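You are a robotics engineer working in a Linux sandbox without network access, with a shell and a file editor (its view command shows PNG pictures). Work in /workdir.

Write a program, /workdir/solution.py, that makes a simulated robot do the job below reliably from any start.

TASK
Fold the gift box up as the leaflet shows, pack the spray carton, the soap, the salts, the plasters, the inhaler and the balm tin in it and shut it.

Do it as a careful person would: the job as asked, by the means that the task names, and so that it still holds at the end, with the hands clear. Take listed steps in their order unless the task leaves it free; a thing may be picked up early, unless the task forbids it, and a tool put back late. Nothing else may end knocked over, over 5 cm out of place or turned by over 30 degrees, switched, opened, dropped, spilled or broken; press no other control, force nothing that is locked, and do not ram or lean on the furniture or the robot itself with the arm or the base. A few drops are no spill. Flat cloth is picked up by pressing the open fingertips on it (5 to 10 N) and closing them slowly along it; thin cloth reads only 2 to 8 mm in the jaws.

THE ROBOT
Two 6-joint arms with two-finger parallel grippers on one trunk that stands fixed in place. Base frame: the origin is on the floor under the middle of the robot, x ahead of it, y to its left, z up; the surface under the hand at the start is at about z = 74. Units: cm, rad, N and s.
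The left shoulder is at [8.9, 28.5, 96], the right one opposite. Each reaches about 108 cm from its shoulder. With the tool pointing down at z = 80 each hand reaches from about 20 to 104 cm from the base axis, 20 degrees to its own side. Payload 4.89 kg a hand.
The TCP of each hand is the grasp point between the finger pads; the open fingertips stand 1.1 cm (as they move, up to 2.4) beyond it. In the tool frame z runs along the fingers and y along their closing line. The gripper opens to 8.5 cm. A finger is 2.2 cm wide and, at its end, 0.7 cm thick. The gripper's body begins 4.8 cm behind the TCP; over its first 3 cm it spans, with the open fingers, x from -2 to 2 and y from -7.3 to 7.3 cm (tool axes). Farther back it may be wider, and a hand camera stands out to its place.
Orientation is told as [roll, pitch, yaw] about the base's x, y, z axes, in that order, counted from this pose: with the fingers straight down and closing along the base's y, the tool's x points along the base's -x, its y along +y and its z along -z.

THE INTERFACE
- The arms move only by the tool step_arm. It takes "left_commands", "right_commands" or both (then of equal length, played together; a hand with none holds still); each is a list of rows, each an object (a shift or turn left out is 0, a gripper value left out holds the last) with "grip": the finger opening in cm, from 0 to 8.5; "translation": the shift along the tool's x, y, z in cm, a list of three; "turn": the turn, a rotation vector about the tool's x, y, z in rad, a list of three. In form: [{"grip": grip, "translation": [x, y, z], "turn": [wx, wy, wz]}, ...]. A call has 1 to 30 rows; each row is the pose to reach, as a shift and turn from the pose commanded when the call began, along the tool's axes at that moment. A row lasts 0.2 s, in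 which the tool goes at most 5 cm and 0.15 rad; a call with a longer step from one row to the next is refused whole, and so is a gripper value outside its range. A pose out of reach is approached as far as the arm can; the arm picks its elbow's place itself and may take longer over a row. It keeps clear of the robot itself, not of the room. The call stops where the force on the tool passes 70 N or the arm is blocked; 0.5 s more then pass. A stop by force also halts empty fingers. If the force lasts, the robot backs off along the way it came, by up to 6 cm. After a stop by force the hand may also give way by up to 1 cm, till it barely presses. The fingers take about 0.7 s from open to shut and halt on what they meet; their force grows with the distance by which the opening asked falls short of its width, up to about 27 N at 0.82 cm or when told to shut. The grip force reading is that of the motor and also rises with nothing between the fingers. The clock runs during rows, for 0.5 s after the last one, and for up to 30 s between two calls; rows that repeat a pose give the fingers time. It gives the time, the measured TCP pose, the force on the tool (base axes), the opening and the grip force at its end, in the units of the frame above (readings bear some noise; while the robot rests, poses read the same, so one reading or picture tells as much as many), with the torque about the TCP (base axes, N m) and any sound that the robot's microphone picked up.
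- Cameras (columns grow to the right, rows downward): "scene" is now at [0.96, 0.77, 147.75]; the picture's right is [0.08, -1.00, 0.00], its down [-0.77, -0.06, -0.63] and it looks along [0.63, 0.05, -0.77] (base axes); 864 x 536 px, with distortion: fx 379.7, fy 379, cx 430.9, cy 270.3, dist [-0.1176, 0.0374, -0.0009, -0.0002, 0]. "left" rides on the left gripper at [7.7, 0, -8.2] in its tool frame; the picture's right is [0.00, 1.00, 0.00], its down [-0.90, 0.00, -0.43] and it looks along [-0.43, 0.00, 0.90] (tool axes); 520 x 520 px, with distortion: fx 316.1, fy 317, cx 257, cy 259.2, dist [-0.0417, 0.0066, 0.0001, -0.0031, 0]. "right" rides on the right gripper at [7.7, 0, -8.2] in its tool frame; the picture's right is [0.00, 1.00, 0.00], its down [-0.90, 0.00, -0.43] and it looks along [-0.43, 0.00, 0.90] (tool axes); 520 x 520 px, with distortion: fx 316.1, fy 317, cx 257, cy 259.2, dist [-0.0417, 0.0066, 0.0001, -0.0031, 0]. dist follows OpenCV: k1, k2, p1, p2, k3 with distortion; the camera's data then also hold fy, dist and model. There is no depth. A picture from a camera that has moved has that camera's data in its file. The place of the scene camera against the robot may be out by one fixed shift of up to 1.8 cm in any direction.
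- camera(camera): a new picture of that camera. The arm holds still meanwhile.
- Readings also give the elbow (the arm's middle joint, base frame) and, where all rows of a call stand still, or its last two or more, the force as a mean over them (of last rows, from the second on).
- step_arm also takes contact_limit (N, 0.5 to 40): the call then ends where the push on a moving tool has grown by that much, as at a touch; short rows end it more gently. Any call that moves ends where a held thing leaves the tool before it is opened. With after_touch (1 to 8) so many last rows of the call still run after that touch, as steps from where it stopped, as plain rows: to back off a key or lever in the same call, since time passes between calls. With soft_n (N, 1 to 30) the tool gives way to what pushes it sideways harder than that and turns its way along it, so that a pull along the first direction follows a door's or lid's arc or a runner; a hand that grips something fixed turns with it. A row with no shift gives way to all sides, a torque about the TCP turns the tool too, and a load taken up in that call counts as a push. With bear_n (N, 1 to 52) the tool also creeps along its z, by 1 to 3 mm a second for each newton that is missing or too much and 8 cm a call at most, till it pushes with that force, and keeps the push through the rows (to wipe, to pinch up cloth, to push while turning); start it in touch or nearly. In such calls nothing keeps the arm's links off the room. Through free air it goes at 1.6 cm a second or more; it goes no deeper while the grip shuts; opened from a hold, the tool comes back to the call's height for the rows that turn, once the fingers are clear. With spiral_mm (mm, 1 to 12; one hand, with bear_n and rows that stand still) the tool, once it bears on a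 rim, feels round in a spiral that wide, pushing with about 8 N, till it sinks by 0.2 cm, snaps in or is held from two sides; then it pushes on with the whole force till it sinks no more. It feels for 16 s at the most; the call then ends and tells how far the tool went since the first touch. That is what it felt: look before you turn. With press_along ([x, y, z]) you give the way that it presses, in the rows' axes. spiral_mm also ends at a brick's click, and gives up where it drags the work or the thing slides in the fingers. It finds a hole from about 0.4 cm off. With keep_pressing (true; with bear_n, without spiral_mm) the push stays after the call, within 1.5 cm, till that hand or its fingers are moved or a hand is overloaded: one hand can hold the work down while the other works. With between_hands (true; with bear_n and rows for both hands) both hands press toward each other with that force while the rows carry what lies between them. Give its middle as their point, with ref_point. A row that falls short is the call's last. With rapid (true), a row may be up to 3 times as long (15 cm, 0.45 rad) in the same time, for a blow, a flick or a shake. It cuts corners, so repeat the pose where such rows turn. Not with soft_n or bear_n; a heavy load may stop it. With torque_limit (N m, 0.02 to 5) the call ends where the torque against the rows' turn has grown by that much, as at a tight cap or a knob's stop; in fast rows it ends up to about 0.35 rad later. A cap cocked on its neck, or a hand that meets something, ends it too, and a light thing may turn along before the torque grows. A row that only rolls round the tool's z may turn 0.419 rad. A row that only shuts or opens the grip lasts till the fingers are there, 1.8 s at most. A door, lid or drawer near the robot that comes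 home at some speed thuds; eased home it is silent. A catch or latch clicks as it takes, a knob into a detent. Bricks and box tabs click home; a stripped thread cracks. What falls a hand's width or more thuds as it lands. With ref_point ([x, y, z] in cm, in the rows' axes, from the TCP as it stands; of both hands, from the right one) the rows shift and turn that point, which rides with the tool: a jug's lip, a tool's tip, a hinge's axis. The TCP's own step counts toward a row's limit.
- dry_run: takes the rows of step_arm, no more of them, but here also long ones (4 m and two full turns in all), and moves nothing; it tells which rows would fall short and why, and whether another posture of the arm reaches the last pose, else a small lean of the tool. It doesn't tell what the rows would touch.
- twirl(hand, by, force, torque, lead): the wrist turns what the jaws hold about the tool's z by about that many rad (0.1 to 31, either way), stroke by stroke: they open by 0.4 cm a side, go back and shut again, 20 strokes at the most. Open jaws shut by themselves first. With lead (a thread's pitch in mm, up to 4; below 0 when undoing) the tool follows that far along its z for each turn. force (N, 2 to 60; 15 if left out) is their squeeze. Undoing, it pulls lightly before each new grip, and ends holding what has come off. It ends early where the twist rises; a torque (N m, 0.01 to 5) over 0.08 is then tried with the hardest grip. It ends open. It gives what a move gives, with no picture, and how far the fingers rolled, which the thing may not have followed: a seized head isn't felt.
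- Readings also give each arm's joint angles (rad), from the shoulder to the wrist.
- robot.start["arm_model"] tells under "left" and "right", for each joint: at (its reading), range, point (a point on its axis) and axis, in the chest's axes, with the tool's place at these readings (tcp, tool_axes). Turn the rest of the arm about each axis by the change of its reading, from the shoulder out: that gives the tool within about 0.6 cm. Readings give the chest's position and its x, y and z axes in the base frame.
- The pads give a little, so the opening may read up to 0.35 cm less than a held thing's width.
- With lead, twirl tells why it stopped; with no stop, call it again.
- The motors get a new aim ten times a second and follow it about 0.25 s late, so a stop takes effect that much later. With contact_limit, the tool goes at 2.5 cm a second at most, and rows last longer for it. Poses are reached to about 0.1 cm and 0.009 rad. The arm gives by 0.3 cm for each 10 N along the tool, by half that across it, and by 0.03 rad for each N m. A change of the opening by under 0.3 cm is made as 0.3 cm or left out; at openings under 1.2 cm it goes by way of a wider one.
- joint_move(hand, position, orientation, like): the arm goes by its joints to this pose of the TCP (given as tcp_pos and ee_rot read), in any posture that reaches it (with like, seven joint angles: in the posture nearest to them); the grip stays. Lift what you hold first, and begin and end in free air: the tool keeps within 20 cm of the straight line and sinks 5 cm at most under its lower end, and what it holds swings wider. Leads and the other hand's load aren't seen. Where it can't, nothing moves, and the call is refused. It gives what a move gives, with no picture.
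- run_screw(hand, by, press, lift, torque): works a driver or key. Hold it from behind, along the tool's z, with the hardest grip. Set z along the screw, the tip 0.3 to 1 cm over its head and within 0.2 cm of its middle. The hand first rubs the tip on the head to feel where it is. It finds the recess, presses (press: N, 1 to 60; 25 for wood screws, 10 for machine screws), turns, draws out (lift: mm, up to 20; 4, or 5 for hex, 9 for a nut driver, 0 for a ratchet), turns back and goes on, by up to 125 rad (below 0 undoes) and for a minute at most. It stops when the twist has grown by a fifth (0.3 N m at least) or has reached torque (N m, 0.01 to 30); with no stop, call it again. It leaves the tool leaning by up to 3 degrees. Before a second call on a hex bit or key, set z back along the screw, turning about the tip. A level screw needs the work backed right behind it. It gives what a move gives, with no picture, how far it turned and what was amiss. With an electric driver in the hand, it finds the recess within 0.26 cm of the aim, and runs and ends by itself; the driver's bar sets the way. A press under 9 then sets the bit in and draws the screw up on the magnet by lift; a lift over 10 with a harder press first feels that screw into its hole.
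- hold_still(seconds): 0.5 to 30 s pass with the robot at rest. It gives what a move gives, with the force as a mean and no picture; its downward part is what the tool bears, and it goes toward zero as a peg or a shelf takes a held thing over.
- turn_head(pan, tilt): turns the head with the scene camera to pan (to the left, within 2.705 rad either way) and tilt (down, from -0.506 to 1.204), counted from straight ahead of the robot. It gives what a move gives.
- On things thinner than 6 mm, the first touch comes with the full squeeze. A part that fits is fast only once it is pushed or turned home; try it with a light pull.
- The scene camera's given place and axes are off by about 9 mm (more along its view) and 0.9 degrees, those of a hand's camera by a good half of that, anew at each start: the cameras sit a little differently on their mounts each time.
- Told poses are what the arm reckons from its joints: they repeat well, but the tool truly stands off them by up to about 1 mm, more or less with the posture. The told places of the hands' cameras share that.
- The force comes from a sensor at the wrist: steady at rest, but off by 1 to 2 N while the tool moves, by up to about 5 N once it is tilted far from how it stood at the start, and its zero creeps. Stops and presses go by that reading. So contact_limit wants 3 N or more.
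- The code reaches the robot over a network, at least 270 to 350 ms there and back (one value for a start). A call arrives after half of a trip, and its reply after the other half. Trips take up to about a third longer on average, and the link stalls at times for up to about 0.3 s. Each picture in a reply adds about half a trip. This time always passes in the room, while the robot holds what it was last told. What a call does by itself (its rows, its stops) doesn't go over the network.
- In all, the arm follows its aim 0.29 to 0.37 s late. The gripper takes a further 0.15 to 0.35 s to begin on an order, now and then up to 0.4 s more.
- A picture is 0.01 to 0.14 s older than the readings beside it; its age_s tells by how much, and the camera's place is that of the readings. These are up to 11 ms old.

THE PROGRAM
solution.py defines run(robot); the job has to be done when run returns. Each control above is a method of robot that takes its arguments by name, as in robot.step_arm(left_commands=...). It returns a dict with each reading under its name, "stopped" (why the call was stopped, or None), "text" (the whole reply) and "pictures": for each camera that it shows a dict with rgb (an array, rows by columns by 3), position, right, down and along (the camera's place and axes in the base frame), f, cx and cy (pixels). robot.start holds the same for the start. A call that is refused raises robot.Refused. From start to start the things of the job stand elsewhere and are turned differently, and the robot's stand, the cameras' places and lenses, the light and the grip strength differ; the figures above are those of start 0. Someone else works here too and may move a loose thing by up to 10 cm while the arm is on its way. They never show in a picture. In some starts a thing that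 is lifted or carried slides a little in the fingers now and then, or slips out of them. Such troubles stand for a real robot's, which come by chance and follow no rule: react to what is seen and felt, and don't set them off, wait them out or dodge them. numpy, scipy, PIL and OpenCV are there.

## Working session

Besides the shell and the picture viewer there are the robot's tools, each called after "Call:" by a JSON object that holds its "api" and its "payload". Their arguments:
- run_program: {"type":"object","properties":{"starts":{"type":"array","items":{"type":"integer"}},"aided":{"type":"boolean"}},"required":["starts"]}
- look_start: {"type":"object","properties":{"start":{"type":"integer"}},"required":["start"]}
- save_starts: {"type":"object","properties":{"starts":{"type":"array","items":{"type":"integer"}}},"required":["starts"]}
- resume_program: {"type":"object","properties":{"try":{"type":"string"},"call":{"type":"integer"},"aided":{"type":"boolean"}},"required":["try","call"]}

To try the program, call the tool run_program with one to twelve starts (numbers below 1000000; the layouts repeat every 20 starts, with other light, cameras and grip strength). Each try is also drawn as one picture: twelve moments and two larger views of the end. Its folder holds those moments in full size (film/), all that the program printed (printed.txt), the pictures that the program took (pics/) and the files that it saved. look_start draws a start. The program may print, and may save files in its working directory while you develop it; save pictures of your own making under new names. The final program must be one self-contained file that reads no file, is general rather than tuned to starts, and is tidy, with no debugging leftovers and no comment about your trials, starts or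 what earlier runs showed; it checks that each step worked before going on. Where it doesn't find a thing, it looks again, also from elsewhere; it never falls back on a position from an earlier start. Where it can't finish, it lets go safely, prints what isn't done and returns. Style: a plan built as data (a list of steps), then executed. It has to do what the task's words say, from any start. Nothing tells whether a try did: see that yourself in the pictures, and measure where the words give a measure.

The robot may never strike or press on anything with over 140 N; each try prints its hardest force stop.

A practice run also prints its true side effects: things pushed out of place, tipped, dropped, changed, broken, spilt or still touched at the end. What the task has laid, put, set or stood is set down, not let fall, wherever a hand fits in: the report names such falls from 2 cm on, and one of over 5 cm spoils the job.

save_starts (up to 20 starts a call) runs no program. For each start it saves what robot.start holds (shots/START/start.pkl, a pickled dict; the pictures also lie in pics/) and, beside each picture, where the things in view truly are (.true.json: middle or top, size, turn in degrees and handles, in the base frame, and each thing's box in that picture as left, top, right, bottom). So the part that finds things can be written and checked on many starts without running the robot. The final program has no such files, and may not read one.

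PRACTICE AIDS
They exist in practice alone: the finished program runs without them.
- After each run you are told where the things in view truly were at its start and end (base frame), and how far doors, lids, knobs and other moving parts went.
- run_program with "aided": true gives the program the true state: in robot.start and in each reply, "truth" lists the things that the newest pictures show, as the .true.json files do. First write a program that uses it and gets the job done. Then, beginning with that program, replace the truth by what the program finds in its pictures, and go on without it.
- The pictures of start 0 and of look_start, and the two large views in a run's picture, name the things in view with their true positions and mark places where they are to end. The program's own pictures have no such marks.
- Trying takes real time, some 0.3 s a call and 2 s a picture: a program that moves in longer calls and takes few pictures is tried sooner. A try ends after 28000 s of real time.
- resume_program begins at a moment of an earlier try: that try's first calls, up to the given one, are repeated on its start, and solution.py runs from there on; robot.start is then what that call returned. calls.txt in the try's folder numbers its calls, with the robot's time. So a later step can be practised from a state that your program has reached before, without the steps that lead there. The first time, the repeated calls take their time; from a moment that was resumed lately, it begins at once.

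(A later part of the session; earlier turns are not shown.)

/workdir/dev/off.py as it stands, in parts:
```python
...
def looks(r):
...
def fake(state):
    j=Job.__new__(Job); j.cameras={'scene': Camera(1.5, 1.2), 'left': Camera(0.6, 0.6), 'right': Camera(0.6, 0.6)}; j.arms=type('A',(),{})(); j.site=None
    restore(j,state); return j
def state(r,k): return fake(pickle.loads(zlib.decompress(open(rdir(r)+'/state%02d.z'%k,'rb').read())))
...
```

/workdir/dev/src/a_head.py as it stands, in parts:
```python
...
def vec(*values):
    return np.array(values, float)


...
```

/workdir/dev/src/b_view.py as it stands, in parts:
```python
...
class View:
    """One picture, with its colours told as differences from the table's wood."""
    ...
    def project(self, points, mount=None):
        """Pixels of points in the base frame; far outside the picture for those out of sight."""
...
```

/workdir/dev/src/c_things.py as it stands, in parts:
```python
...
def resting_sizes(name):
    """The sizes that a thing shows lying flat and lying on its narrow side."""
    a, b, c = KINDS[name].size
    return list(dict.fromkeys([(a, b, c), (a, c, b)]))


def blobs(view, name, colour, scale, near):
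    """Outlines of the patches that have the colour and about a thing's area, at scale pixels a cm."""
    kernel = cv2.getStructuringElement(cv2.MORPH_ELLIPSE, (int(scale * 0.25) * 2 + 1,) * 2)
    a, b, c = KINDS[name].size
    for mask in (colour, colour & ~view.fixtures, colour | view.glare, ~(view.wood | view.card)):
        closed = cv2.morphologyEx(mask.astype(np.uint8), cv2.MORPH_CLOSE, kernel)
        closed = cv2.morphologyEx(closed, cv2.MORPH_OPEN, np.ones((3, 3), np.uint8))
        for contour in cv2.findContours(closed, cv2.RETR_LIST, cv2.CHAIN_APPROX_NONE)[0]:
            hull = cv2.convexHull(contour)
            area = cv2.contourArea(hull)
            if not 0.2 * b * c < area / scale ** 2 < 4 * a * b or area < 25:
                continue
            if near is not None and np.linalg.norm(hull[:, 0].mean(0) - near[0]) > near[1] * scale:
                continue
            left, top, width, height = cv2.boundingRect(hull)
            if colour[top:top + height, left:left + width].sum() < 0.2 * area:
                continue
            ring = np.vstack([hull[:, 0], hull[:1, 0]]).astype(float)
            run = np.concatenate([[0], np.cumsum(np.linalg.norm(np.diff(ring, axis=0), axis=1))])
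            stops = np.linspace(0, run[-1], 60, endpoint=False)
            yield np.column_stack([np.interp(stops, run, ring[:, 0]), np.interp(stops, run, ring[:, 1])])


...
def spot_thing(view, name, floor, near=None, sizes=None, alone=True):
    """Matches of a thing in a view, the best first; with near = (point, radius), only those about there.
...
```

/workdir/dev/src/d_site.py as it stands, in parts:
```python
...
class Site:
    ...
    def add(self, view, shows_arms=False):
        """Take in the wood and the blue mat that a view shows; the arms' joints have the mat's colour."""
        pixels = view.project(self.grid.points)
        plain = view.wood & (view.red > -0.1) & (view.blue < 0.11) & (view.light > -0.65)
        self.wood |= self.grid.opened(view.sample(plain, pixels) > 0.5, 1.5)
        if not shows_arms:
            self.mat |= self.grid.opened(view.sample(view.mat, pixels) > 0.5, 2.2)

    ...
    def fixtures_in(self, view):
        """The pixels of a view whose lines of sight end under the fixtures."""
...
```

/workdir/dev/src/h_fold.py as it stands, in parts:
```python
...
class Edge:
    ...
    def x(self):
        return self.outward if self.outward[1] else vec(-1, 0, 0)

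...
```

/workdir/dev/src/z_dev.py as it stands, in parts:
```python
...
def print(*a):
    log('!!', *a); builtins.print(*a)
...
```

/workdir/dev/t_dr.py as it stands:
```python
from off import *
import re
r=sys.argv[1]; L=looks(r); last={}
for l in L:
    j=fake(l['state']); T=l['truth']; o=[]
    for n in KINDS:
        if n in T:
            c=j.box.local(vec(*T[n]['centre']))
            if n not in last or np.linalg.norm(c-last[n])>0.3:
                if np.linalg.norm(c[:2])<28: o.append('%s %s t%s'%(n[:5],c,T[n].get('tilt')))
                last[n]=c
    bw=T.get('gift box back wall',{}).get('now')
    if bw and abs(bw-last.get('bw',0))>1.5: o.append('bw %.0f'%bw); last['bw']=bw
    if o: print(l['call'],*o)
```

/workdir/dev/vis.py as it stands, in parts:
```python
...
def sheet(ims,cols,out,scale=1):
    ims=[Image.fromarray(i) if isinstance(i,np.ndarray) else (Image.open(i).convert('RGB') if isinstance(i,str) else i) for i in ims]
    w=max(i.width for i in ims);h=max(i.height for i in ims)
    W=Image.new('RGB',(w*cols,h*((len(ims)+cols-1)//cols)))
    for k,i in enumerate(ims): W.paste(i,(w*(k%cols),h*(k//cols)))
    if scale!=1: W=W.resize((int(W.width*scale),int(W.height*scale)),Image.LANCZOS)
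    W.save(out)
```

View /tmp/a.png

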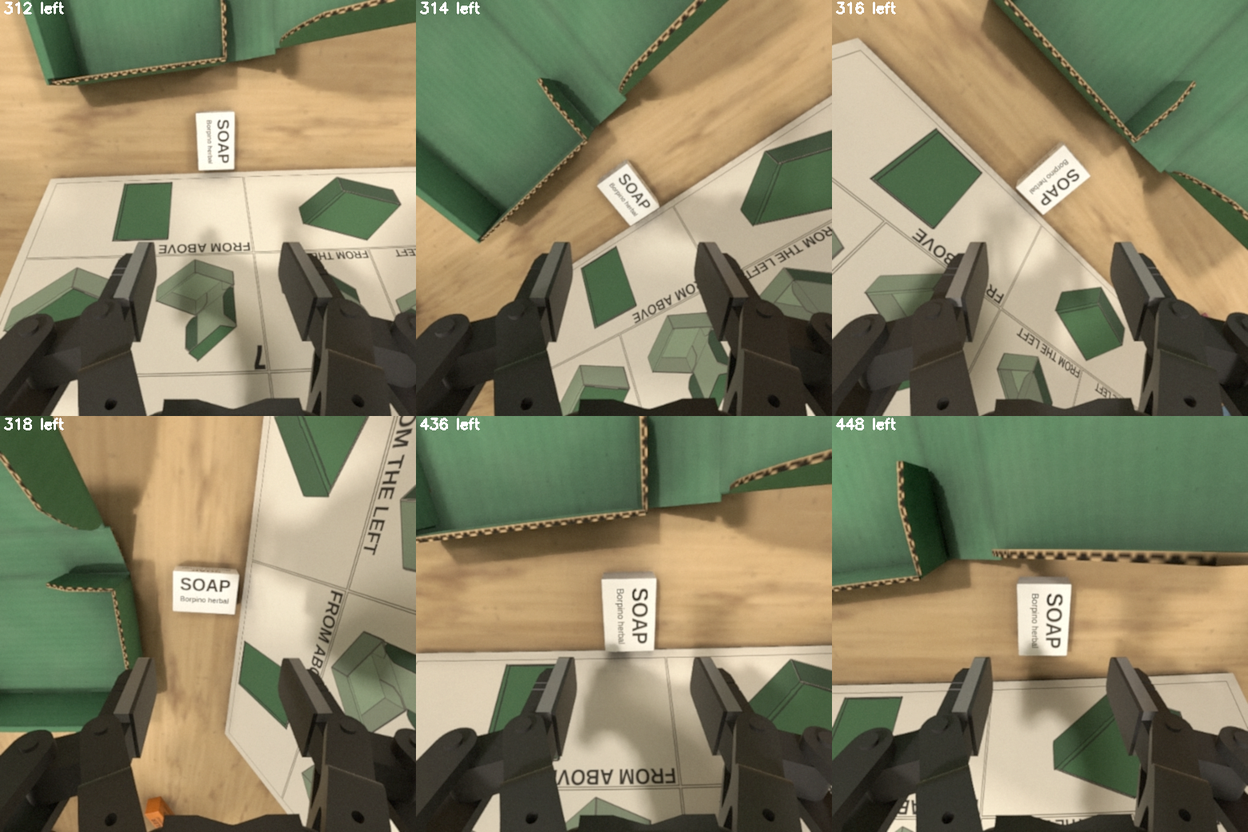

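```bash
cd /workdir/dev; cat > t_soap.py <<'E'
from off import *
r=sys.argv[1]; calls=list(map(int,sys.argv[2].split(',')))
job=state(r,18); L=[l for l in looks(r) if l['call'] in calls]
ims=[]
for l in L:
    j=fake(l['state']); v=View(l['pic'],j.cameras[l['camera']]); job.site.add(v); v.fixtures=job.site.fixtures_in(v)
    m=spot_thing(v,'soap',job.box.table,sizes=resting_sizes('soap'))
    t=l['truth']['soap']['centre']
    px=v.project(vec(t[0],t[1],76)[None])[0].astype(int)
    print(l['call'],[(round(x.x,1),round(x.y,1),round(x.score,2)) for x in m[:2]],'soap light %.2f'%np.percentile(v.light[px[1]-10:px[1]+10,px[0]-10:px[0]+10],75),'leaflet',np.percentile(v.light[v.white&v.fixtures],[10,50,90]))
    im=np.dstack([v.white*255,v.fixtures*120,v.glare*255]).astype(np.uint8); ims.append(im)
sheet(ims,3,'/tmp/a.png',0.8)
E
python3 t_soap.py 078_start22 312,314,316,318,436,448
```

```text
312 [(np.float64(63.0), np.float64(-4.9), np.float64(0.37)), (np.float64(93.3), np.float64(2.3), np.float64(0.16))] soap light 0.58 leaflet [0.03 0.32 0.47]
314 [(np.float64(63.2), np.float64(-5.1), np.float64(0.7))] soap light 0.61 leaflet [0.07 0.29 0.43]
316 [(np.float64(63.1), np.float64(-4.7), np.float64(0.51)), (np.float64(59.5), np.float64(10.3), np.float64(0.27))] soap light 0.62 leaflet [0.1  0.34 0.38]
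318 [(np.float64(63.7), np.float64(-4.7), np.float64(0.37))] soap light 0.64 leaflet [0.11 0.28 0.5 ]
436 [(np.float64(63.0), np.float64(-4.9), np.float64(0.71))] soap light 0.62 leaflet [0.01 0.36 0.43]
448 [(np.float64(60.0), np.float64(2.4), np.float64(0.99)), (np.float64(64.7), np.float64(5.9), np.float64(0.13))] soap light 0.64 leaflet [0.04 0.36 0.47]
```

View /tmp/a.png

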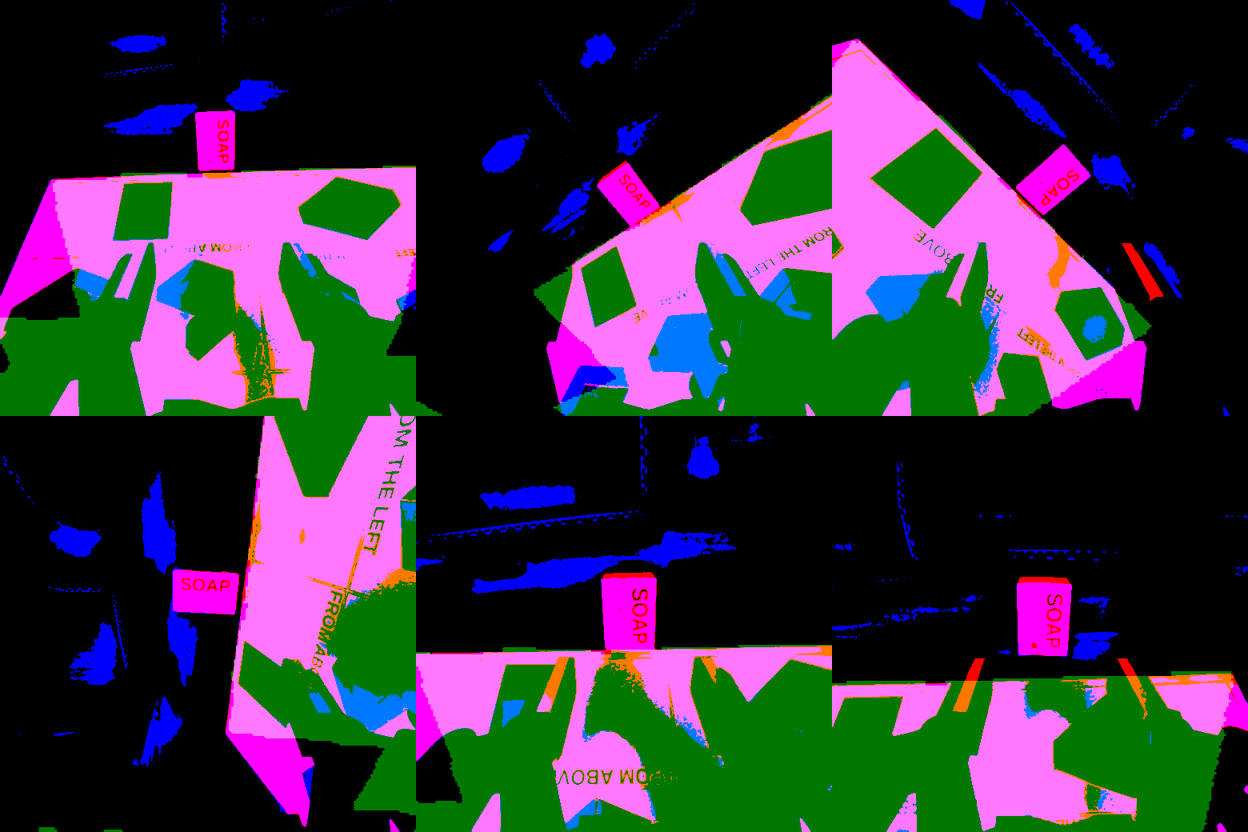

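```bash
cd /workdir/dev; python3 - <<'E'
p='src/c_things.py'; s=open(p).read()
s=s.replace("""    for mask in (colour, colour & ~view.fixtures, colour | view.glare, ~(view.wood | view.card)):
""","""    off_fixtures = cv2.morphologyEx((colour & ~view.fixtures).astype(np.uint8), cv2.MORPH_OPEN, kernel)
    for mask in (colour, off_fixtures, colour | view.glare, ~(view.wood | view.card)):
""")
open(p,'w').write(s)
E
python3 t_soap.py 078_start22 312,314,316,318,436,448 | sed 's/np.float64//g'; python3 t_soap.py 072_start22 $(python3 -c "print(','.join(map(str,range(300,330))))") 2>&1 | sed 's/np.float64//g' | head -12
```

```text
312 [((62.9), (-4.9), (0.95)), ((93.3), (2.3), (0.16))] soap light 0.58 leaflet [0.03 0.32 0.47]
314 [((63.1), (-5.0), (0.83))] soap light 0.61 leaflet [0.07 0.29 0.43]
316 [((62.9), (-4.6), (0.86)), ((59.5), (10.3), (0.27))] soap light 0.62 leaflet [0.1  0.34 0.38]
318 [((62.8), (-5.1), (0.85))] soap light 0.64 leaflet [0.11 0.28 0.5 ]
436 [((63.0), (-4.8), (0.89))] soap light 0.62 leaflet [0.01 0.36 0.43]
448 [((60.0), (2.4), (0.99)), ((64.7), (5.9), (0.13))] soap light 0.64 leaflet [0.04 0.36 0.47]
Traceback (most recent call last):
  File "/workdir/dev/t_soap.py", line 10, in <module>
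    print(l['call'],[(round(x.x,1),round(x.y,1),round(x.score,2)) for x in m[:2]],'soap light %.2f'%np.percentile(v.light[px[1]-10:px[1]+10,px[0]-10:px[0]+10],75),'leaflet',np.percentile(v.light[v.white&v.fixtures],[10,50,90]))
                                                                                                                                                                             ~~~~~~~~~~~~~^^^^^^^^^^^^^^^^^^^^^^^^^^^^^^^^^^^^^^^^
```

```bash
cd /workdir/dev; sed -i -E "s/(Step\('pack the [a-z ]+', pack, \('[a-z ]+',\))\)/\1, tries=8)/" src/k_plan.py; grep "pack the" src/k_plan.py | head -2; ./mk dev from=072_start22:18 stop=22 "drop={'soap':(17,5,-20),'inhaler':(-12,9,0),'plasters':(-12.5,17,90),'salts':(12,18,0)}"
```

```text
    Step('pack the soap', pack, ('soap',), tries=8),
    Step('pack the balm tin', pack, ('balm tin',), tries=8),
072_start22 call 292
```

Call:
{"api": "resume_program", "payload": {"try": "072_start22", "call": 292, "aided": true}}

```text
start 22: the program ran to its end; ended at 1263 s after 237 calls; force stops 0; side effects: none; picture: runs/079_start22/film.png
truly, at the start (base frame, cm): gift box middle [46.7, -12.5, 74.1], turned 8.0 degrees; spray carton middle [40.3, 25.6, 75.6], turned -11.0 degrees; gift box inside top [46.7, -12.4, 74.3], turned 8.0 degrees; soap middle [39.4, 40.3, 75.0], turned -84.0 degrees; salts middle [61.8, 2.2, 75.1], turned 84.0 degrees; plasters middle [42.9, -36.3, 74.8], turned 16.0 degrees; inhaler middle [60.0, -40.9, 75.1], turned 116.0 degrees; balm tin middle [58.0, 33.4, 74.9], turned -60.0 degrees; purple sample bottle middle [51.6, -49.0, 77.5], turned -78.0 degrees; gift box right front ear middle [60.0, -20.6, 74.1], turned to -0.0 degrees (shut 90.0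, open 0.0); gift box inner wall middle [48.8, -27.4, 74.1], turned to 0.0 degrees (shut 90.0, open 0.0); green sample bottle middle [57.6, -58.0, 77.5], turned -96.0 degrees; gift box wall top middle [48.4, -24.7, 74.1], turned to -0.0 degrees (shut 90.0, open 0.0); gift box front wall middle [48.0, -22.0, 74.1], turned to -0.0 degrees (shut 90.0, open 0.0); yellow sample bottle middle [40.6, -50.0, 77.5], turned -105.0 degrees; red sample bottle middle [45.6, -57.0, 77.5], turned -87.0 degrees
truly, at the end (base frame, cm): gift box middle [47.1, -12.3, 74.1], turned 6.0 degrees; spray carton middle [40.3, 25.6, 75.6], turned -11.0 degrees; gift box inside top [47.1, -12.1, 74.3], turned 6.0 degrees; soap middle [46.3, -12.5, 75.3], turned 7.0 degrees; salts middle [51.2, -8.4, 75.4], turned 97.0 degrees; plasters middle [52.3, -13.0, 75.1], turned -173.0 degrees; inhaler middle [45.3, -16.6, 75.4], turned -173.0 degrees; balm tin middle [41.1, -13.3, 75.2], turned -54.0 degrees; gift box right back ear middle [53.3, -4.6, 76.6], turned to 86.8 degrees (shut 90.0, open 0.0); gift box right side middle [56.8, -11.2, 76.6], turned to 88.8 degrees (shut 90.0, open 0.0); gift box wall top middle [47.9, -19.1, 79.0], turned to 80.9 degrees (shut 90.0, open 0.0); gift box back wall middle [46.1, -3.0, 75.3], turned to 27.1 degrees (shut 90.0, open 0.0); gift box right front ear middle [54.6, -18.3, 76.6], turned to 89.6 degrees (shut 90.0, open 0.0); gift box right lid wing middle [54.1, 5.2, 81.4], turned to 100.5 degrees (shut 90.0, open 0.0); gift box inner wall middle [47.8, -18.7, 76.7], turned to 98.2 degrees (shut 90.0, open 0.0); gift box front wall middle [47.9, -19.4, 76.6], turned to 89.5 degrees (shut 90.0, open 0.0)
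truly, parts that move: gift box right front ear turns from 90 (shut) to 0 (open) degrees: -0 at the start, -0 to 89.6 on the way, 89.6 at the end; gift box inner wall turns from 90 (shut) to 0 (open) degrees: 0 at the start, 0 to 98.2 on the way, 98.2 at the end; gift box wall top turns from 90 (shut) to 0 (open) degrees: -0 at the start, -0 to 80.9 on the way, 80.9 at the end; gift box front wall turns from 90 (shut) to 0 (open) degrees: -0 at the start, -0 to 89.5 on the way, 89.5 at the end; gift box lid flap turns from 90 (shut) to 0 (open) degrees: 52.2 at the start, 52.1 to 52.2 on the way, 52.1 at the end; gift box right lid wing turns from 90 (shut) to 0 (open) degrees: 100.5 at the start, 100.5 to 100.5 on the way, 100.5 at the end; gift box lid turns from 90 (shut) to 0 (open) degrees: 3.6 at the start, 2.9 to 3.6 on the way, 2.9 at the end; gift box left lid wing turns from 90 (shut) to 0 (open) degrees: 100 at the start, 99.9 to 100 on the way, 99.9 at the end
pack the soap: it has slipped out of the fingers
pack the soap: the fingers have not closed on the middle of the soap
pack the inhaler: dropped for a test
pack the plasters: dropped for a test
pack the salts: dropped for a test
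```

```bash
cd /workdir/dev; grep -v "pic .* ok\|seat" ../runs/079_start22/log.txt | cut -c1-130; python3 t_dr.py 079_start22
```

```text
18 pack the soap: call 292 t 714
   stop 303 stopped in row 13 (left hand): the held thing left the tool; the commanded pose is now the measured one
!! pack the soap: it has slipped out of the fingers
!! pack the soap: the fingers have not closed on the middle of the soap
   placed 337 soap True 0.95 0.05 [0.15 0.08 0.01] tilt 0
19 pack the balm tin: call 337 t 808
   placed 353 balm  True 0.95 0.00 [0.07 0.05 0.01] tilt 0
20 pack the inhaler: call 353 t 844
   DROP 366 [-11.87   9.12  11.34]
!! pack the inhaler: dropped for a test
   into 375 1.7s 
      inhal [-12.13   8.26   2.4 ] y4 h2.2 s0.58 room 0.50 true [-12.18   8.35   2.21] y3 t36 unseen set()
   placed 402 inhal True 0.96 0.00 [-0.   -0.19  0.01] tilt 0
21 pack the plasters: call 402 t 958
   414 heard: thud
   DROP 415 [-12.4   17.04  14.09]
!! pack the plasters: dropped for a test
   into 424 2.3s 
      plast [-12.4   17.08   0.85] y86 h1.7 s0.98 room -1.00 true [-12.48  17.09   0.81] y86 t0 unseen {'inhaler', 'balm tin', 'so
   drag 431 left [-13.41  13.88   1.76] [1.56 3.84 7.2 ]
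   drag 437 left [-12.83   7.95   1.75] [0.09 3.31 7.2 ]
   placed 469 plast True 0.96 0.03 [-0.01  0.07 -0.04] tilt 0
22 pack the salts: call 469 t 1125
   481 heard: thud
   DROP 482 [11.95 18.07 14.91]
!! pack the salts: dropped for a test
   into 490 2.8s 
      salts [12.19 18.29  1.1 ] y-87 h2.2 s0.93 room -1.00 true [12.02 18.2   1.11] y-86 t0 unseen {'inhaler', 'balm tin', 'soap',
   drag 497 left [16.57 13.59  2.28] [-2.6   2.55  8.6 ]
   placed 529 salts True 0.99 0.00 [-0.03  0.16  0.01] tilt 0
295 plast [ -7.26 -23.22   0.81] t0
332 soap [-1.08 -0.21  8.01] t1 bw 36
337 soap [-0.95 -0.22  1.31] t0
348 balm  [-6.1  -0.29  8.61] t0
353 balm  [-6.18 -0.35  1.21] t0
373 inhal [-12.13   8.37   2.21] t36
379 inhal [-12.05   8.54   1.91] t23 bw 26
397 inhal [-2.46 -4.07  8.71] t1
402 plast [ -6.91 -23.6    0.81] t0 inhal [-2.3  -4.29  1.41] t0
422 plast [-12.38  16.88   0.81] t0
434 plast [-13.31  14.27   0.81] t0
440 plast [-12.91   8.28   0.81] t0
464 plast [ 5.08 -1.39  8.71] t0
469 plast [ 5.14 -1.33  1.11] t0
488 salts [12.   18.22  1.11] t0
492 inhal [-2.48 -3.95  1.41] t0
500 salts [16.11 13.85  1.11] t0
524 salts [4.6  3.42 8.81] t1
529 salts [4.57 3.36 1.41] t0 inhal [-2.2  -4.13  1.41] t0
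```

```bash
cd /workdir/dev; ./mk dev
```

```text
(no output)
```

Call:
{"api": "run_program", "payload": {"starts": [26,27,28,29,41,44], "aided": true}}

```text
start 26: the program ran to its end; ended at 1008 s after 407 calls; force stops 0; side effects: none; picture: runs/080_start26/film.png
truly, at the start (base frame, cm): gift box middle [60.3, -9.1, 74.1], turned 151.0 degrees; spray carton middle [65.4, 33.2, 75.6], turned 174.0 degrees; gift box inside top [60.2, -9.2, 74.3], turned 151.0 degrees; soap middle [58.2, 14.8, 75.0], turned 168.0 degrees; salts middle [72.3, -42.3, 75.1], turned 21.0 degrees; plasters middle [77.2, -35.2, 74.8], turned 91.0 degrees; inhaler middle [57.8, -42.1, 75.1], turned 59.0 degrees; balm tin middle [50.6, 29.9, 74.9], turned 40.0 degrees; gift box lid flap middle [47.1, -32.9, 74.1], turned to 0.0 degrees (shut 90.0, open 0.0); gift box left lid wing middle [60.8, -30.9, 74.1], turned to 0.0 degrees (shut 90.0, open 0.0); gift box lid middle [51.3, -25.4, 74.1], turned to -0.0 degrees (shut 90.0, open 0.0); gift box back wall middle [55.7, -17.4, 74.1], turned to -0.0 degrees (shut 90.0, open 0.0); gift box left back ear middle [66.2, -23.2, 74.1], turned to 0.0 degrees (shut 90.0, open 0.0); gift box right lid wing middle [41.5, -20.3, 74.1], turned to 0.0 degrees (shut 90.0, open 0.0); yellow sample bottle middle [55.6, -55.0, 77.5], turned -105.0 degrees; purple sample bottle middle [66.6, -54.0, 77.5], turned -78.0 degrees
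truly, at the end (base frame, cm): gift box middle [60.7, -9.4, 74.1], turned 152.0 degrees; gift box inside top [60.7, -9.5, 74.3], turned 152.0 degrees; yellow sample bottle middle [55.6, -55.0, 77.5], turned -105.0 degrees; purple sample bottle middle [66.6, -54.0, 77.5], turned -78.0 degrees; red sample bottle middle [60.6, -62.0, 77.5], turned -87.0 degrees; blue sample bottle middle [54.6, -69.0, 77.5], turned -69.0 degrees; green sample bottle middle [72.6, -63.0, 77.5], turned -96.0 degrees; gift box wall top middle [63.9, -3.3, 79.0], turned to 80.9 degrees (shut 90.0, open 0.0); gift box back wall middle [57.4, -15.8, 76.6], turned to 87.6 degrees (shut 90.0, open 0.0); gift box front wall middle [64.1, -3.0, 76.6], turned to 89.5 degrees (shut 90.0, open 0.0); gift box right side middle [52.2, -4.9, 76.6], turned to 89.7 degrees (shut 90.0, open 0.0); gift box inner wall middle [63.7, -3.6, 76.7], turned to 98.2 degrees (shut 90.0, open 0.0); gift box right lid wing middle [52.6, -5.7, 76.8], turned to 98.0 degrees (shut 90.0, open 0.0); gift box lid flap middle [63.5, -4.1, 76.3], turned to 84.3 degrees (shut 90.0, open 0.0); gift box right back ear middle [51.4, -12.2, 76.6], turned to 89.7 degrees (shut 90.0, open 0.0); gift box left lid wing middle [68.4, -13.9, 76.8], turned to 100.1 degrees (shut 90.0, open 0.0)
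truly, parts that move: gift box lid flap turns from 90 (shut) to 0 (open) degrees: 0 at the start, 0 to 99.2 on the way, 84.3 at the end; gift box left lid wing turns from 90 (shut) to 0 (open) degrees: 0 at the start, 0 to 172 on the way, 100.1 at the end; gift box lid turns from 90 (shut) to 0 (open) degrees: -0 at the start, -0.2 to 95.2 on the way, 95.2 at the end; gift box back wall turns from 90 (shut) to 0 (open) degrees: -0 at the start, -0.2 to 87.6 on the way, 87.6 at the end; gift box left back ear turns from 90 (shut) to 0 (open) degrees: 0 at the start, -20.5 to 145.2 on the way, 89.7 at the end; gift box right lid wing turns from 90 (shut) to 0 (open) degrees: 0 at the start, 0 to 168.2 on the way, 98 at the end; gift box front wall turns from 90 (shut) to 0 (open) degrees: -0 at the start, -0 to 91.6 on the way, 89.5 at the end; gift box wall top turns from 90 (shut) to 0 (open) degrees: -0 at the start, -0.5 to 98.4 on the way, 80.9 at the end

start 27: the program ran to its end; ended at 978 s after 419 calls; force stops 0; side effects: none; picture: runs/080_start27/film.png
truly, at the start (base frame, cm): gift box middle [71.2, 5.7, 74.1], turned 156.0 degrees; spray carton middle [83.3, 33.4, 75.6], turned 7.0 degrees; gift box inside top [71.1, 5.6, 74.3], turned 156.0 degrees; soap middle [62.5, 38.1, 75.0], turned 31.0 degrees; salts middle [68.0, -30.3, 75.1], turned -134.0 degrees; plasters middle [82.1, -30.1, 74.8], turned 148.0 degrees; inhaler middle [59.3, -28.8, 75.1], turned 157.0 degrees; balm tin middle [71.1, 29.3, 74.9], turned -67.0 degrees; gift box lid flap middle [60.1, -19.2, 74.1], turned to 0.0 degrees (shut 90.0, open 0.0); gift box lid middle [63.6, -11.3, 74.1], turned to -0.0 degrees (shut 90.0, open 0.0); gift box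 left lid wing middle [73.6, -16.1, 74.1], turned to 0.0 degrees (shut 90.0, open 0.0); gift box right front ear middle [64.1, 19.5, 74.1], turned to -0.0 degrees (shut 90.0, open 0.0); gift box right lid wing middle [53.4, -7.1, 74.1], turned to 0.0 degrees (shut 90.0, open 0.0); gift box back wall middle [67.3, -3.0, 74.1], turned to -0.0 degrees (shut 90.0, open 0.0); gift box left back ear middle [78.3, -7.9, 74.1], turned to 0.0 degrees (shut 90.0, open 0.0); gift box inner wall middle [77.3, 19.4, 74.1], turned to -0.0 degrees (shut 90.0, open 0.0)
truly, at the end (base frame, cm): gift box middle [70.9, 5.7, 74.1], turned 157.0 degrees; gift box inside top [70.8, 5.6, 74.3], turned 157.0 degrees; purple sample bottle middle [71.6, -49.0, 77.5], turned -78.0 degrees; yellow sample bottle middle [60.6, -50.0, 77.5], turned -105.0 degrees; wooden tray middle [70.0, 61.8, 75.5], turned -90.0 degrees; gift box wall top middle [73.6, 12.0, 79.0], turned to 81.0 degrees (shut 90.0, open 0.0); gift box back wall middle [68.0, -0.9, 76.6], turned to 87.6 degrees (shut 90.0, open 0.0); red sample bottle middle [65.6, -57.0, 77.5], turned -87.0 degrees; gift box front wall middle [73.7, 12.3, 76.6], turned to 89.5 degrees (shut 90.0, open 0.0); gift box inner wall middle [73.4, 11.7, 76.7], turned to 98.2 degrees (shut 90.0, open 0.0); gift box lid flap middle [73.3, 11.2, 76.3], turned to 84.3 degrees (shut 90.0, open 0.0); gift box right side middle [62.0, 9.5, 76.6], turned to 89.7 degrees (shut 90.0, open 0.0); gift box right lid wing middle [62.5, 8.8, 76.8], turned to 99.4 degrees (shut 90.0, open 0.0); gift box right back ear middle [61.8, 2.2, 76.6], turned to 89.7 degrees (shut 90.0, open 0.0); green sample bottle middle [77.6, -58.0, 77.5], turned -96.0 degrees;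 gift box lid middle [70.6, 5.1, 78.6], turned to 95.2 degrees (shut 90.0, open 0.0)
truly, parts that move: gift box lid flap turns from 90 (shut) to 0 (open) degrees: 0 at the start, 0 to 99.1 on the way, 84.3 at the end; gift box lid turns from 90 (shut) to 0 (open) degrees: -0 at the start, -0.2 to 95.2 on the way, 95.2 at the end; gift box left lid wing turns from 90 (shut) to 0 (open) degrees: 0 at the start, 0 to 172 on the way, 99.8 at the end; gift box right front ear turns from 90 (shut) to 0 (open) degrees: -0 at the start, -22.6 to 142.9 on the way, 89.6 at the end; gift box right lid wing turns from 90 (shut) to 0 (open) degrees: 0 at the start, 0 to 171.2 on the way, 99.4 at the end; gift box back wall turns from 90 (shut) to 0 (open) degrees: -0 at the start, -0.2 to 87.7 on the way, 87.6 at the end; gift box left back ear turns from 90 (shut) to 0 (open) degrees: 0 at the start, -17.6 to 147.1 on the way, 89.7 at the end; gift box inner wall turns from 90 (shut) to 0 (open) degrees: -0 at the start, -0.2 to 109.3 on the way, 98.2 at the end

start 28: the program ran to its end; ended at 966 s after 403 calls; force stops 0; side effects: none; picture: runs/080_start28/film.png
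truly, at the start (base frame, cm): gift box middle [57.0, 8.4, 74.1], turned 163.0 degrees; spray carton middle [60.6, 39.7, 75.6], turned 19.0 degrees; gift box inside top [57.0, 8.3, 74.3], turned 163.0 degrees; soap middle [48.0, 35.1, 75.0], turned -164.0 degrees; salts middle [60.9, -30.3, 75.1], turned 82.0 degrees; plasters middle [73.4, -22.0, 74.8], turned -114.0 degrees; inhaler middle [83.6, -34.1, 75.1], turned 72.0 degrees; balm tin middle [70.6, 30.1, 74.9], turned -65.0 degrees; gift box inner wall middle [61.3, 22.8, 74.1], turned to -0.0 degrees (shut 90.0, open 0.0); gift box wall top middle [60.6, 20.2, 74.1], turned to -0.0 degrees (shut 90.0, open 0.0); gift box front wall middle [59.8, 17.6, 74.1], turned to -0.0 degrees (shut 90.0, open 0.0); gift box lid flap middle [49.2, -17.6, 74.1], turned to 0.0 degrees (shut 90.0, open 0.0); gift box lid middle [51.7, -9.4, 74.1], turned to -0.0 degrees (shut 90.0, open 0.0); gift box left lid wing middle [62.2, -12.8, 74.1], turned to 0.0 degrees (shut 90.0, open 0.0); gift box right front ear middle [48.3, 21.2, 74.1], turned to -0.0 degrees (shut 90.0, open 0.0); gift box left front ear middle [71.4, 14.3, 74.1], turned to -0.0 degrees (shut 90.0, open 0.0)
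truly, at the end (base frame, cm): gift box middle [57.7, 8.4, 74.1], turned 165.0 degrees; gift box inside top [57.6, 8.2, 74.3], turned 165.0 degrees; yellow sample bottle middle [50.6, -50.0, 77.5], turned -105.0 degrees; wooden tray middle [60.0, 61.8, 75.5], turned -90.0 degrees; purple sample bottle middle [61.6, -49.0, 77.5], turned -78.0 degrees; gift box wall top middle [59.5, 15.0, 79.0], turned to 80.9 degrees (shut 90.0, open 0.0); gift box back wall middle [55.7, 1.4, 76.6], turned to 87.6 degrees (shut 90.0, open 0.0); gift box front wall middle [59.6, 15.3, 76.6], turned to 89.5 degrees (shut 90.0, open 0.0); gift box inner wall middle [59.4, 14.6, 76.7], turned to 98.1 degrees (shut 90.0, open 0.0); gift box lid flap middle [59.3, 14.2, 76.3], turned to 84.4 degrees (shut 90.0, open 0.0); red sample bottle middle [55.6, -57.0, 77.5], turned -87.0 degrees; gift box right side middle [48.3, 11.0, 76.6], turned to 89.7 degrees (shut 90.0, open 0.0); gift box right lid wing middle [48.9, 10.3, 76.8], turned to 97.3 degrees (shut 90.0, open 0.0); gift box lid middle [57.5, 7.7, 78.6], turned to 95.2 degrees (shut 90.0, open 0.0); gift box left lid wing middle [66.1, 5.5, 76.8], turned to 99.2 degrees (shut 90.0, open 0.0); gift box left side middle [67.0, 5.8, 76.6], turned to 89.7 degrees (shut 90.0, open 0.0)
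truly, parts that move: gift box inner wall turns from 90 (shut) to 0 (open) degrees: -0 at the start, -0.2 to 109.6 on the way, 98.1 at the end; gift box wall top turns from 90 (shut) to 0 (open) degrees: -0 at the start, -0.5 to 97.8 on the way, 80.9 at the end; gift box front wall turns from 90 (shut) to 0 (open) degrees: -0 at the start, -0 to 91.7 on the way, 89.5 at the end; gift box lid flap turns from 90 (shut) to 0 (open) degrees: 0 at the start, 0 to 99.2 on the way, 84.4 at the end; gift box lid turns from 90 (shut) to 0 (open) degrees: -0 at the start, -0.2 to 95.2 on the way, 95.2 at the end; gift box left lid wing turns from 90 (shut) to 0 (open) degrees: 0 at the start, 0 to 171.5 on the way, 99.2 at the end; gift box right front ear turns from 90 (shut) to 0 (open) degrees: -0 at the start, -13 to 145.5 on the way, 89.6 at the end; gift box left front ear turns from 90 (shut) to 0 (open) degrees: -0 at the start, -21.5 to 144.1 on the way, 89.6 at the end

start 29: the program ran to its end; ended at 990 s after 425 calls; force stops 0; side effects: none; picture: runs/080_start29/film.png
truly, at the start (base frame, cm): gift box middle [57.7, -1.6, 74.1], turned 171.0 degrees; spray carton middle [40.5, 9.9, 75.6], turned -101.0 degrees; gift box inside top [57.7, -1.8, 74.3], turned 171.0 degrees; soap middle [49.4, 23.3, 75.0], turned -1.0 degrees; salts middle [44.1, -37.8, 75.1], turned 98.0 degrees; plasters middle [52.6, -41.3, 74.8], turned -168.0 degrees; inhaler middle [68.9, -32.2, 75.1], turned -63.0 degrees; balm tin middle [62.9, 21.3, 74.9], turned 178.0 degrees; gift box inner wall middle [60.2, 13.2, 74.1], turned to -0.0 degrees (shut 90.0, open 0.0); gift box wall top middle [59.7, 10.6, 74.1], turned to -0.0 degrees (shut 90.0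, open 0.0); gift box right front ear middle [47.4, 10.0, 74.1], turned to -0.0 degrees (shut 90.0, open 0.0); gift box front wall middle [59.3, 7.9, 74.1], turned to -0.0 degrees (shut 90.0, open 0.0); gift box right side middle [45.8, 0.4, 74.1], turned to 0.0 degrees (shut 90.0, open 0.0); gift box left front ear middle [71.2, 6.1, 74.1], turned to -0.0 degrees (shut 90.0, open 0.0); purple sample bottle middle [56.6, -54.0, 77.5], turned -78.0 degrees; gift box lid flap middle [53.2, -28.4, 74.1], turned to 0.0 degrees (shut 90.0, open 0.0)
truly, at the end (base frame, cm): gift box inside top [55.9, -1.7, 74.3], turned 171.0 degrees; purple sample bottle middle [56.6, -54.0, 77.5], turned -78.0 degrees; yellow sample bottle middle [45.6, -55.0, 77.5], turned -105.0 degrees; gift box right front ear middle [50.4, 6.3, 76.6], turned to 89.6 degrees (shut 90.0, open 0.0); red sample bottle middle [50.6, -62.0, 77.5], turned -87.0 degrees; gift box wall top middle [57.1, 5.3, 79.0], turned to 81.1 degrees (shut 90.0, open 0.0); wooden tray middle [55.0, 56.8, 75.5], turned -90.0 degrees; gift box back wall middle [54.8, -8.6, 76.6], turned to 88.6 degrees (shut 90.0, open 0.0); gift box front wall middle [57.1, 5.6, 76.6], turned to 89.5 degrees (shut 90.0, open 0.0); gift box inner wall middle [57.0, 4.9, 76.7], turned to 97.9 degrees (shut 90.0, open 0.0); gift box lid flap middle [56.9, 4.5, 76.3], turned to 85.7 degrees (shut 90.0, open 0.0); green sample bottle middle [62.6, -63.0, 77.5], turned -96.0 degrees; gift box right side middle [46.4, 0.1, 76.6], turned to 89.6 degrees (shut 90.0, open 0.0); gift box lid middle [55.9, -2.1, 78.6], turned to 94.2 degrees (shut 90.0, open 0.0); gift box right lid wing middle [47.1, -0.5, 76.8], turned to 98.3 degrees (shut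 90.0, open 0.0); blue sample bottle middle [44.6, -69.0, 77.5], turned -69.0 degrees
truly, parts that move: gift box inner wall turns from 90 (shut) to 0 (open) degrees: -0 at the start, -0.2 to 109.8 on the way, 97.9 at the end; gift box wall top turns from 90 (shut) to 0 (open) degrees: -0 at the start, -0.5 to 97.8 on the way, 81.1 at the end; gift box right front ear turns from 90 (shut) to 0 (open) degrees: -0 at the start, -17.6 to 145.5 on the way, 89.6 at the end; gift box front wall turns from 90 (shut) to 0 (open) degrees: -0 at the start, -0 to 91.4 on the way, 89.5 at the end; gift box right side turns from 90 (shut) to 0 (open) degrees: 0 at the start, 0 to 142.3 on the way, 89.6 at the end; gift box left front ear turns from 90 (shut) to 0 (open) degrees: -0 at the start, -21.8 to 142.8 on the way, 89.6 at the end; gift box lid flap turns from 90 (shut) to 0 (open) degrees: 0 at the start, 0 to 99.8 on the way, 85.7 at the end; gift box lid turns from 90 (shut) to 0 (open) degrees: -0 at the start, -0.2 to 94.2 on the way, 94.2 at the end

start 41: the program ran to its end; ended at 1175 s after 500 calls; force stops 0; side effects: none; picture: runs/080_start41/film.png
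truly, at the start (base frame, cm): gift box middle [59.9, -1.2, 74.1], turned -163.0 degrees; spray carton middle [58.0, 36.4, 75.6], turned -109.0 degrees; gift box inside top [59.9, -1.3, 74.3], turned -163.0 degrees; soap middle [87.4, 26.8, 75.0], turned -142.0 degrees; salts middle [48.0, -22.1, 75.1], turned 57.0 degrees; plasters middle [83.4, -31.8, 74.8], turned -126.0 degrees; inhaler middle [59.5, -36.6, 75.1], turned 45.0 degrees; balm tin middle [91.9, 35.0, 74.9], turned -91.0 degrees; gift box inner wall middle [55.5, 13.2, 74.1], turned to -0.0 degrees (shut 90.0, open 0.0); gift box left front ear middle [68.5, 11.7, 74.1], turned to -0.0 degrees (shut 90.0, open 0.0); gift box wall top middle [56.3, 10.6, 74.1], turned to -0.0 degrees (shut 90.0, open 0.0); gift box right back ear middle [51.2, -13.8, 74.1], turned to 0.0 degrees (shut 90.0, open 0.0); gift box right lid wing middle [54.9, -22.5, 74.1], turned to 0.0 degrees (shut 90.0, open 0.0); gift box front wall middle [57.1, 8.0, 74.1], turned to -0.0 degrees (shut 90.0, open 0.0); gift box back wall middle [62.7, -10.3, 74.1], turned to -0.0 degrees (shut 90.0, open 0.0); gift box lid middle [65.3, -19.0, 74.1], turned to -0.0 degrees (shut 90.0, open 0.0)
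truly, at the end (base frame, cm): gift box middle [59.1, -1.5, 74.1], turned -162.0 degrees; gift box inside top [59.1, -1.7, 74.3], turned -162.0 degrees; yellow sample bottle middle [55.6, -50.0, 77.5], turned -105.0 degrees; purple sample bottle middle [66.6, -49.0, 77.5], turned -78.0 degrees; red sample bottle middle [60.6, -57.0, 77.5], turned -87.0 degrees; gift box right back ear middle [54.5, -10.1, 76.6], turned to 89.6 degrees (shut 90.0, open 0.0); gift box wall top middle [57.0, 5.0, 79.0], turned to 82.4 degrees (shut 90.0, open 0.0); gift box front wall middle [56.9, 5.3, 76.6], turned to 89.5 degrees (shut 90.0, open 0.0); gift box inner wall middle [57.1, 4.7, 76.7], turned to 98.0 degrees (shut 90.0, open 0.0); gift box back wall middle [61.3, -8.4, 76.6], turned to 87.6 degrees (shut 90.0, open 0.0); gift box lid flap middle [57.2, 4.3, 76.4], turned to 83.3 degrees (shut 90.0, open 0.0); blue sample bottle middle [54.6, -64.0, 77.5], turned -69.0 degrees; gift box right front ear middle [50.6, 3.0, 76.6], turned to 89.6 degrees (shut 90.0, open 0.0); green sample bottle middle [72.6, -58.0, 77.5], turned -96.0 degrees; gift box right lid wing middle [50.7, -4.7, 76.9], turned to 97.1 degrees (shut 90.0, open 0.0); gift box right side middle [49.9, -4.4, 76.6], turned to 89.6 degrees (shut 90.0, open 0.0)
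truly, parts that move: gift box inner wall turns from 90 (shut) to 0 (open) degrees: -0 at the start, -0.2 to 110.1 on the way, 98 at the end; gift box left front ear turns from 90 (shut) to 0 (open) degrees: -0 at the start, -21.9 to 144.9 on the way, 89.6 at the end; gift box wall top turns from 90 (shut) to 0 (open) degrees: -0 at the start, -0.5 to 98.3 on the way, 82.4 at the end; gift box right back ear turns from 90 (shut) to 0 (open) degrees: 0 at the start, -19.6 to 144.8 on the way, 89.6 at the end; gift box right lid wing turns from 90 (shut) to 0 (open) degrees: 0 at the start, 0 to 167.1 on the way, 97.1 at the end; gift box front wall turns from 90 (shut) to 0 (open) degrees: -0 at the start, -0 to 90.9 on the way, 89.5 at the end; gift box back wall turns from 90 (shut) to 0 (open) degrees: -0 at the start, -0.2 to 87.6 on the way, 87.6 at the end; gift box lid turns from 90 (shut) to 0 (open) degrees: -0 at the start, -0.2 to 94.7 on the way, 94.7 at the end
pack the soap: the fingers have not closed on the middle of the balm tin
pack the balm tin: the left hand does not reach its goal
pack the balm tin: the left hand does not reach its goal
pack the balm tin: the left hand does not reach its goal

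start 44: the program ran to its end; ended at 1070 s after 437 calls; force stops 0; side effects: none; picture: runs/080_start44/film.png
truly, at the start (base frame, cm): gift box middle [57.6, 3.5, 74.1], turned 147.0 degrees; spray carton middle [82.9, 22.8, 75.6], turned 41.0 degrees; gift box inside top [57.5, 3.3, 74.3], turned 147.0 degrees; soap middle [55.5, 27.3, 75.0], turned 142.0 degrees; salts middle [55.3, -32.1, 75.1], turned 104.0 degrees; plasters middle [74.8, -33.7, 74.8], turned 4.0 degrees; inhaler middle [85.9, -34.1, 75.1], turned -51.0 degrees; balm tin middle [69.7, 29.7, 74.9], turned 76.0 degrees; gift box inner wall middle [65.8, 16.1, 74.1], turned to -0.0 degrees (shut 90.0, open 0.0); gift box wall top middle [64.3, 13.8, 74.1], turned to -0.0 degrees (shut 90.0, open 0.0); gift box front wall middle [62.8, 11.5, 74.1], turned to -0.0 degrees (shut 90.0, open 0.0); gift box right front ear middle [52.8, 18.2, 74.1], turned to -0.0 degrees (shut 90.0, open 0.0); gift box left front ear middle [73.0, 5.1, 74.1], turned to -0.0 degrees (shut 90.0, open 0.0); gift box right side middle [47.5, 10.0, 74.1], turned to 0.0 degrees (shut 90.0, open 0.0); gift box left side middle [67.8, -3.1, 74.1], turned to 0.0 degrees (shut 90.0, open 0.0); gift box left lid wing middle [56.6, -18.4, 74.1], turned to 0.0 degrees (shut 90.0, open 0.0)
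truly, at the end (base frame, cm): gift box middle [58.0, 3.2, 74.1], turned 148.0 degrees; gift box inside top [57.9, 3.1, 74.3], turned 148.0 degrees; wooden tray middle [60.0, 56.8, 75.5], turned -90.0 degrees; yellow sample bottle middle [50.6, -55.0, 77.5], turned -105.0 degrees; gift box right front ear middle [55.9, 12.6, 76.6], turned to 89.6 degrees (shut 90.0, open 0.0); purple sample bottle middle [61.6, -54.0, 77.5], turned -78.0 degrees; gift box wall top middle [61.6, 9.1, 79.0], turned to 82.4 degrees (shut 90.0, open 0.0); gift box back wall middle [54.2, -2.9, 76.6], turned to 87.6 degrees (shut 90.0, open 0.0); gift box right side middle [49.8, 8.3, 76.6], turned to 89.7 degrees (shut 90.0, open 0.0); gift box front wall middle [61.8, 9.4, 76.6], turned to 89.5 degrees (shut 90.0, open 0.0); gift box right lid wing middle [50.2, 7.5, 76.8], turned to 98.7 degrees (shut 90.0, open 0.0); gift box inner wall middle [61.4, 8.8, 76.7], turned to 98.0 degrees (shut 90.0, open 0.0); gift box lid flap middle [61.2, 8.4, 76.3], turned to 82.9 degrees (shut 90.0, open 0.0); red sample bottle middle [55.6, -62.0, 77.5], turned -87.0 degrees; gift box left lid wing middle [65.3, -1.8, 76.8], turned to 100.0 degrees (shut 90.0, open 0.0); gift box left side middle [66.2, -1.8, 76.6], turned to 89.7 degrees (shut 90.0, open 0.0)
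truly, parts that move: gift box inner wall turns from 90 (shut) to 0 (open) degrees: -0 at the start, -0.1 to 110.4 on the way, 98 at the end; gift box wall top turns from 90 (shut) to 0 (open) degrees: -0 at the start, -0.4 to 98.2 on the way, 82.4 at the end; gift box front wall turns from 90 (shut) to 0 (open) degrees: -0 at the start, -0 to 90.9 on the way, 89.5 at the end; gift box right front ear turns from 90 (shut) to 0 (open) degrees: -0 at the start, -12.2 to 146.8 on the way, 89.6 at the end; gift box left front ear turns from 90 (shut) to 0 (open) degrees: -0 at the start, -25.9 to 144.4 on the way, 89.6 at the end; gift box right side turns from 90 (shut) to 0 (open) degrees: 0 at the start, 0 to 140.4 on the way, 89.7 at the end; gift box left side turns from 90 (shut) to 0 (open) degrees: 0 at the start, 0 to 145.4 on the way, 89.7 at the end; gift box left lid wing turns from 90 (shut) to 0 (open) degrees: 0 at the start, 0 to 172 on the way, 100 at the end
```

```bash
cd /workdir/dev; ./sm 6
```

```text
== 080_start26
  table 73.99 err -0.19 0.00 0.0  [
  angles 84 86 87 87 89 87 85 84 50 sq6 105 100 53 38 7@5.1 89 89 74 | last 24@381
== 080_start27
  table 73.94 err 0.13 -0.04 0.1  [
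  angles 85 85 88 86 87 89 85 86 51 sq8 101 101 52 39 7@5.3 89 91 72 | last 24@393
== 080_start28
  table 73.98 err -0.07 -0.07 0.0  
  angles 82 86 87 87 88 88 86 83 50 sq6 100 97 52 38 4@5.1 89 91 86 | last 24@377
== 080_start29
  table 73.96 err -0.12 -0.08 -0.2 
  angles 83 86 87 88 88 87 86 84 49 sq4 101 99 54 38 4@5.2 90 90 74 | last 24@399
== 080_start41
  table 73.99 err -0.07 0.08 0.2  [
  18@302 !! pack the soap: the fingers have not closed on the middle of the balm tin 
  18@302 drag 341 left [ 34.21 -24.2    1.99] [0.99 3.47 7.4 ] 
  19@372 off 373 left 0.0 cm 0.0 deg [0.1 0.  0.3] [0. 0. 0.] ['left hand out of reach, approached as far as the arm can: row 17 (row 17: joint 3 at its end (1 is at the shoulder) 
  19@372 !! pack the balm tin: the left hand does not reach its goal 
  19@372 off 379 left 0.0 cm 0.0 deg [ 0.  -0.2  0.7] [0. 0. 0.] ['left hand out of reach, approached as far as the arm can: row 3 (row 3: joint 3 at its end (1 is at the shoulder 
  19@372 !! pack the balm tin: the left hand does not reach its goal 
  19@372 off 385 left 0.0 cm 0.0 deg [0.6 0.3 0.7] [0. 0. 0.] ['left hand out of reach, approached as far as the arm can: row 2 (row 2: joint 3 at its end (1 is at the shoulder);  
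  19@372 !! pack the balm tin: the left hand does not reach its goal 
  19@372 off 391 left 0.0 cm 0.0 deg [ 0.2 -0.2  0.4] [0. 0. 0.] ['left hand out of reach, approached as far as the arm can: row 2 (row 2: joint 3 at its end (1 is at the shoulder 
  angles 85 86 87 87 88 88 86 85 50 sq5 100 99 51 37 8@5.2 89 91 86 | last 24@474
== 080_start44
  table 73.97 err -0.06 0.08 -0.1  
  20@322 drag 330 right [48.95 19.74  2.2 ] [-2.48 -2.46  6.6 ] 
  angles 83 87 87 87 89 88 87 83 50 sq8 105 101 52 39 9@5.2 89 91 86 | last 24@411
```

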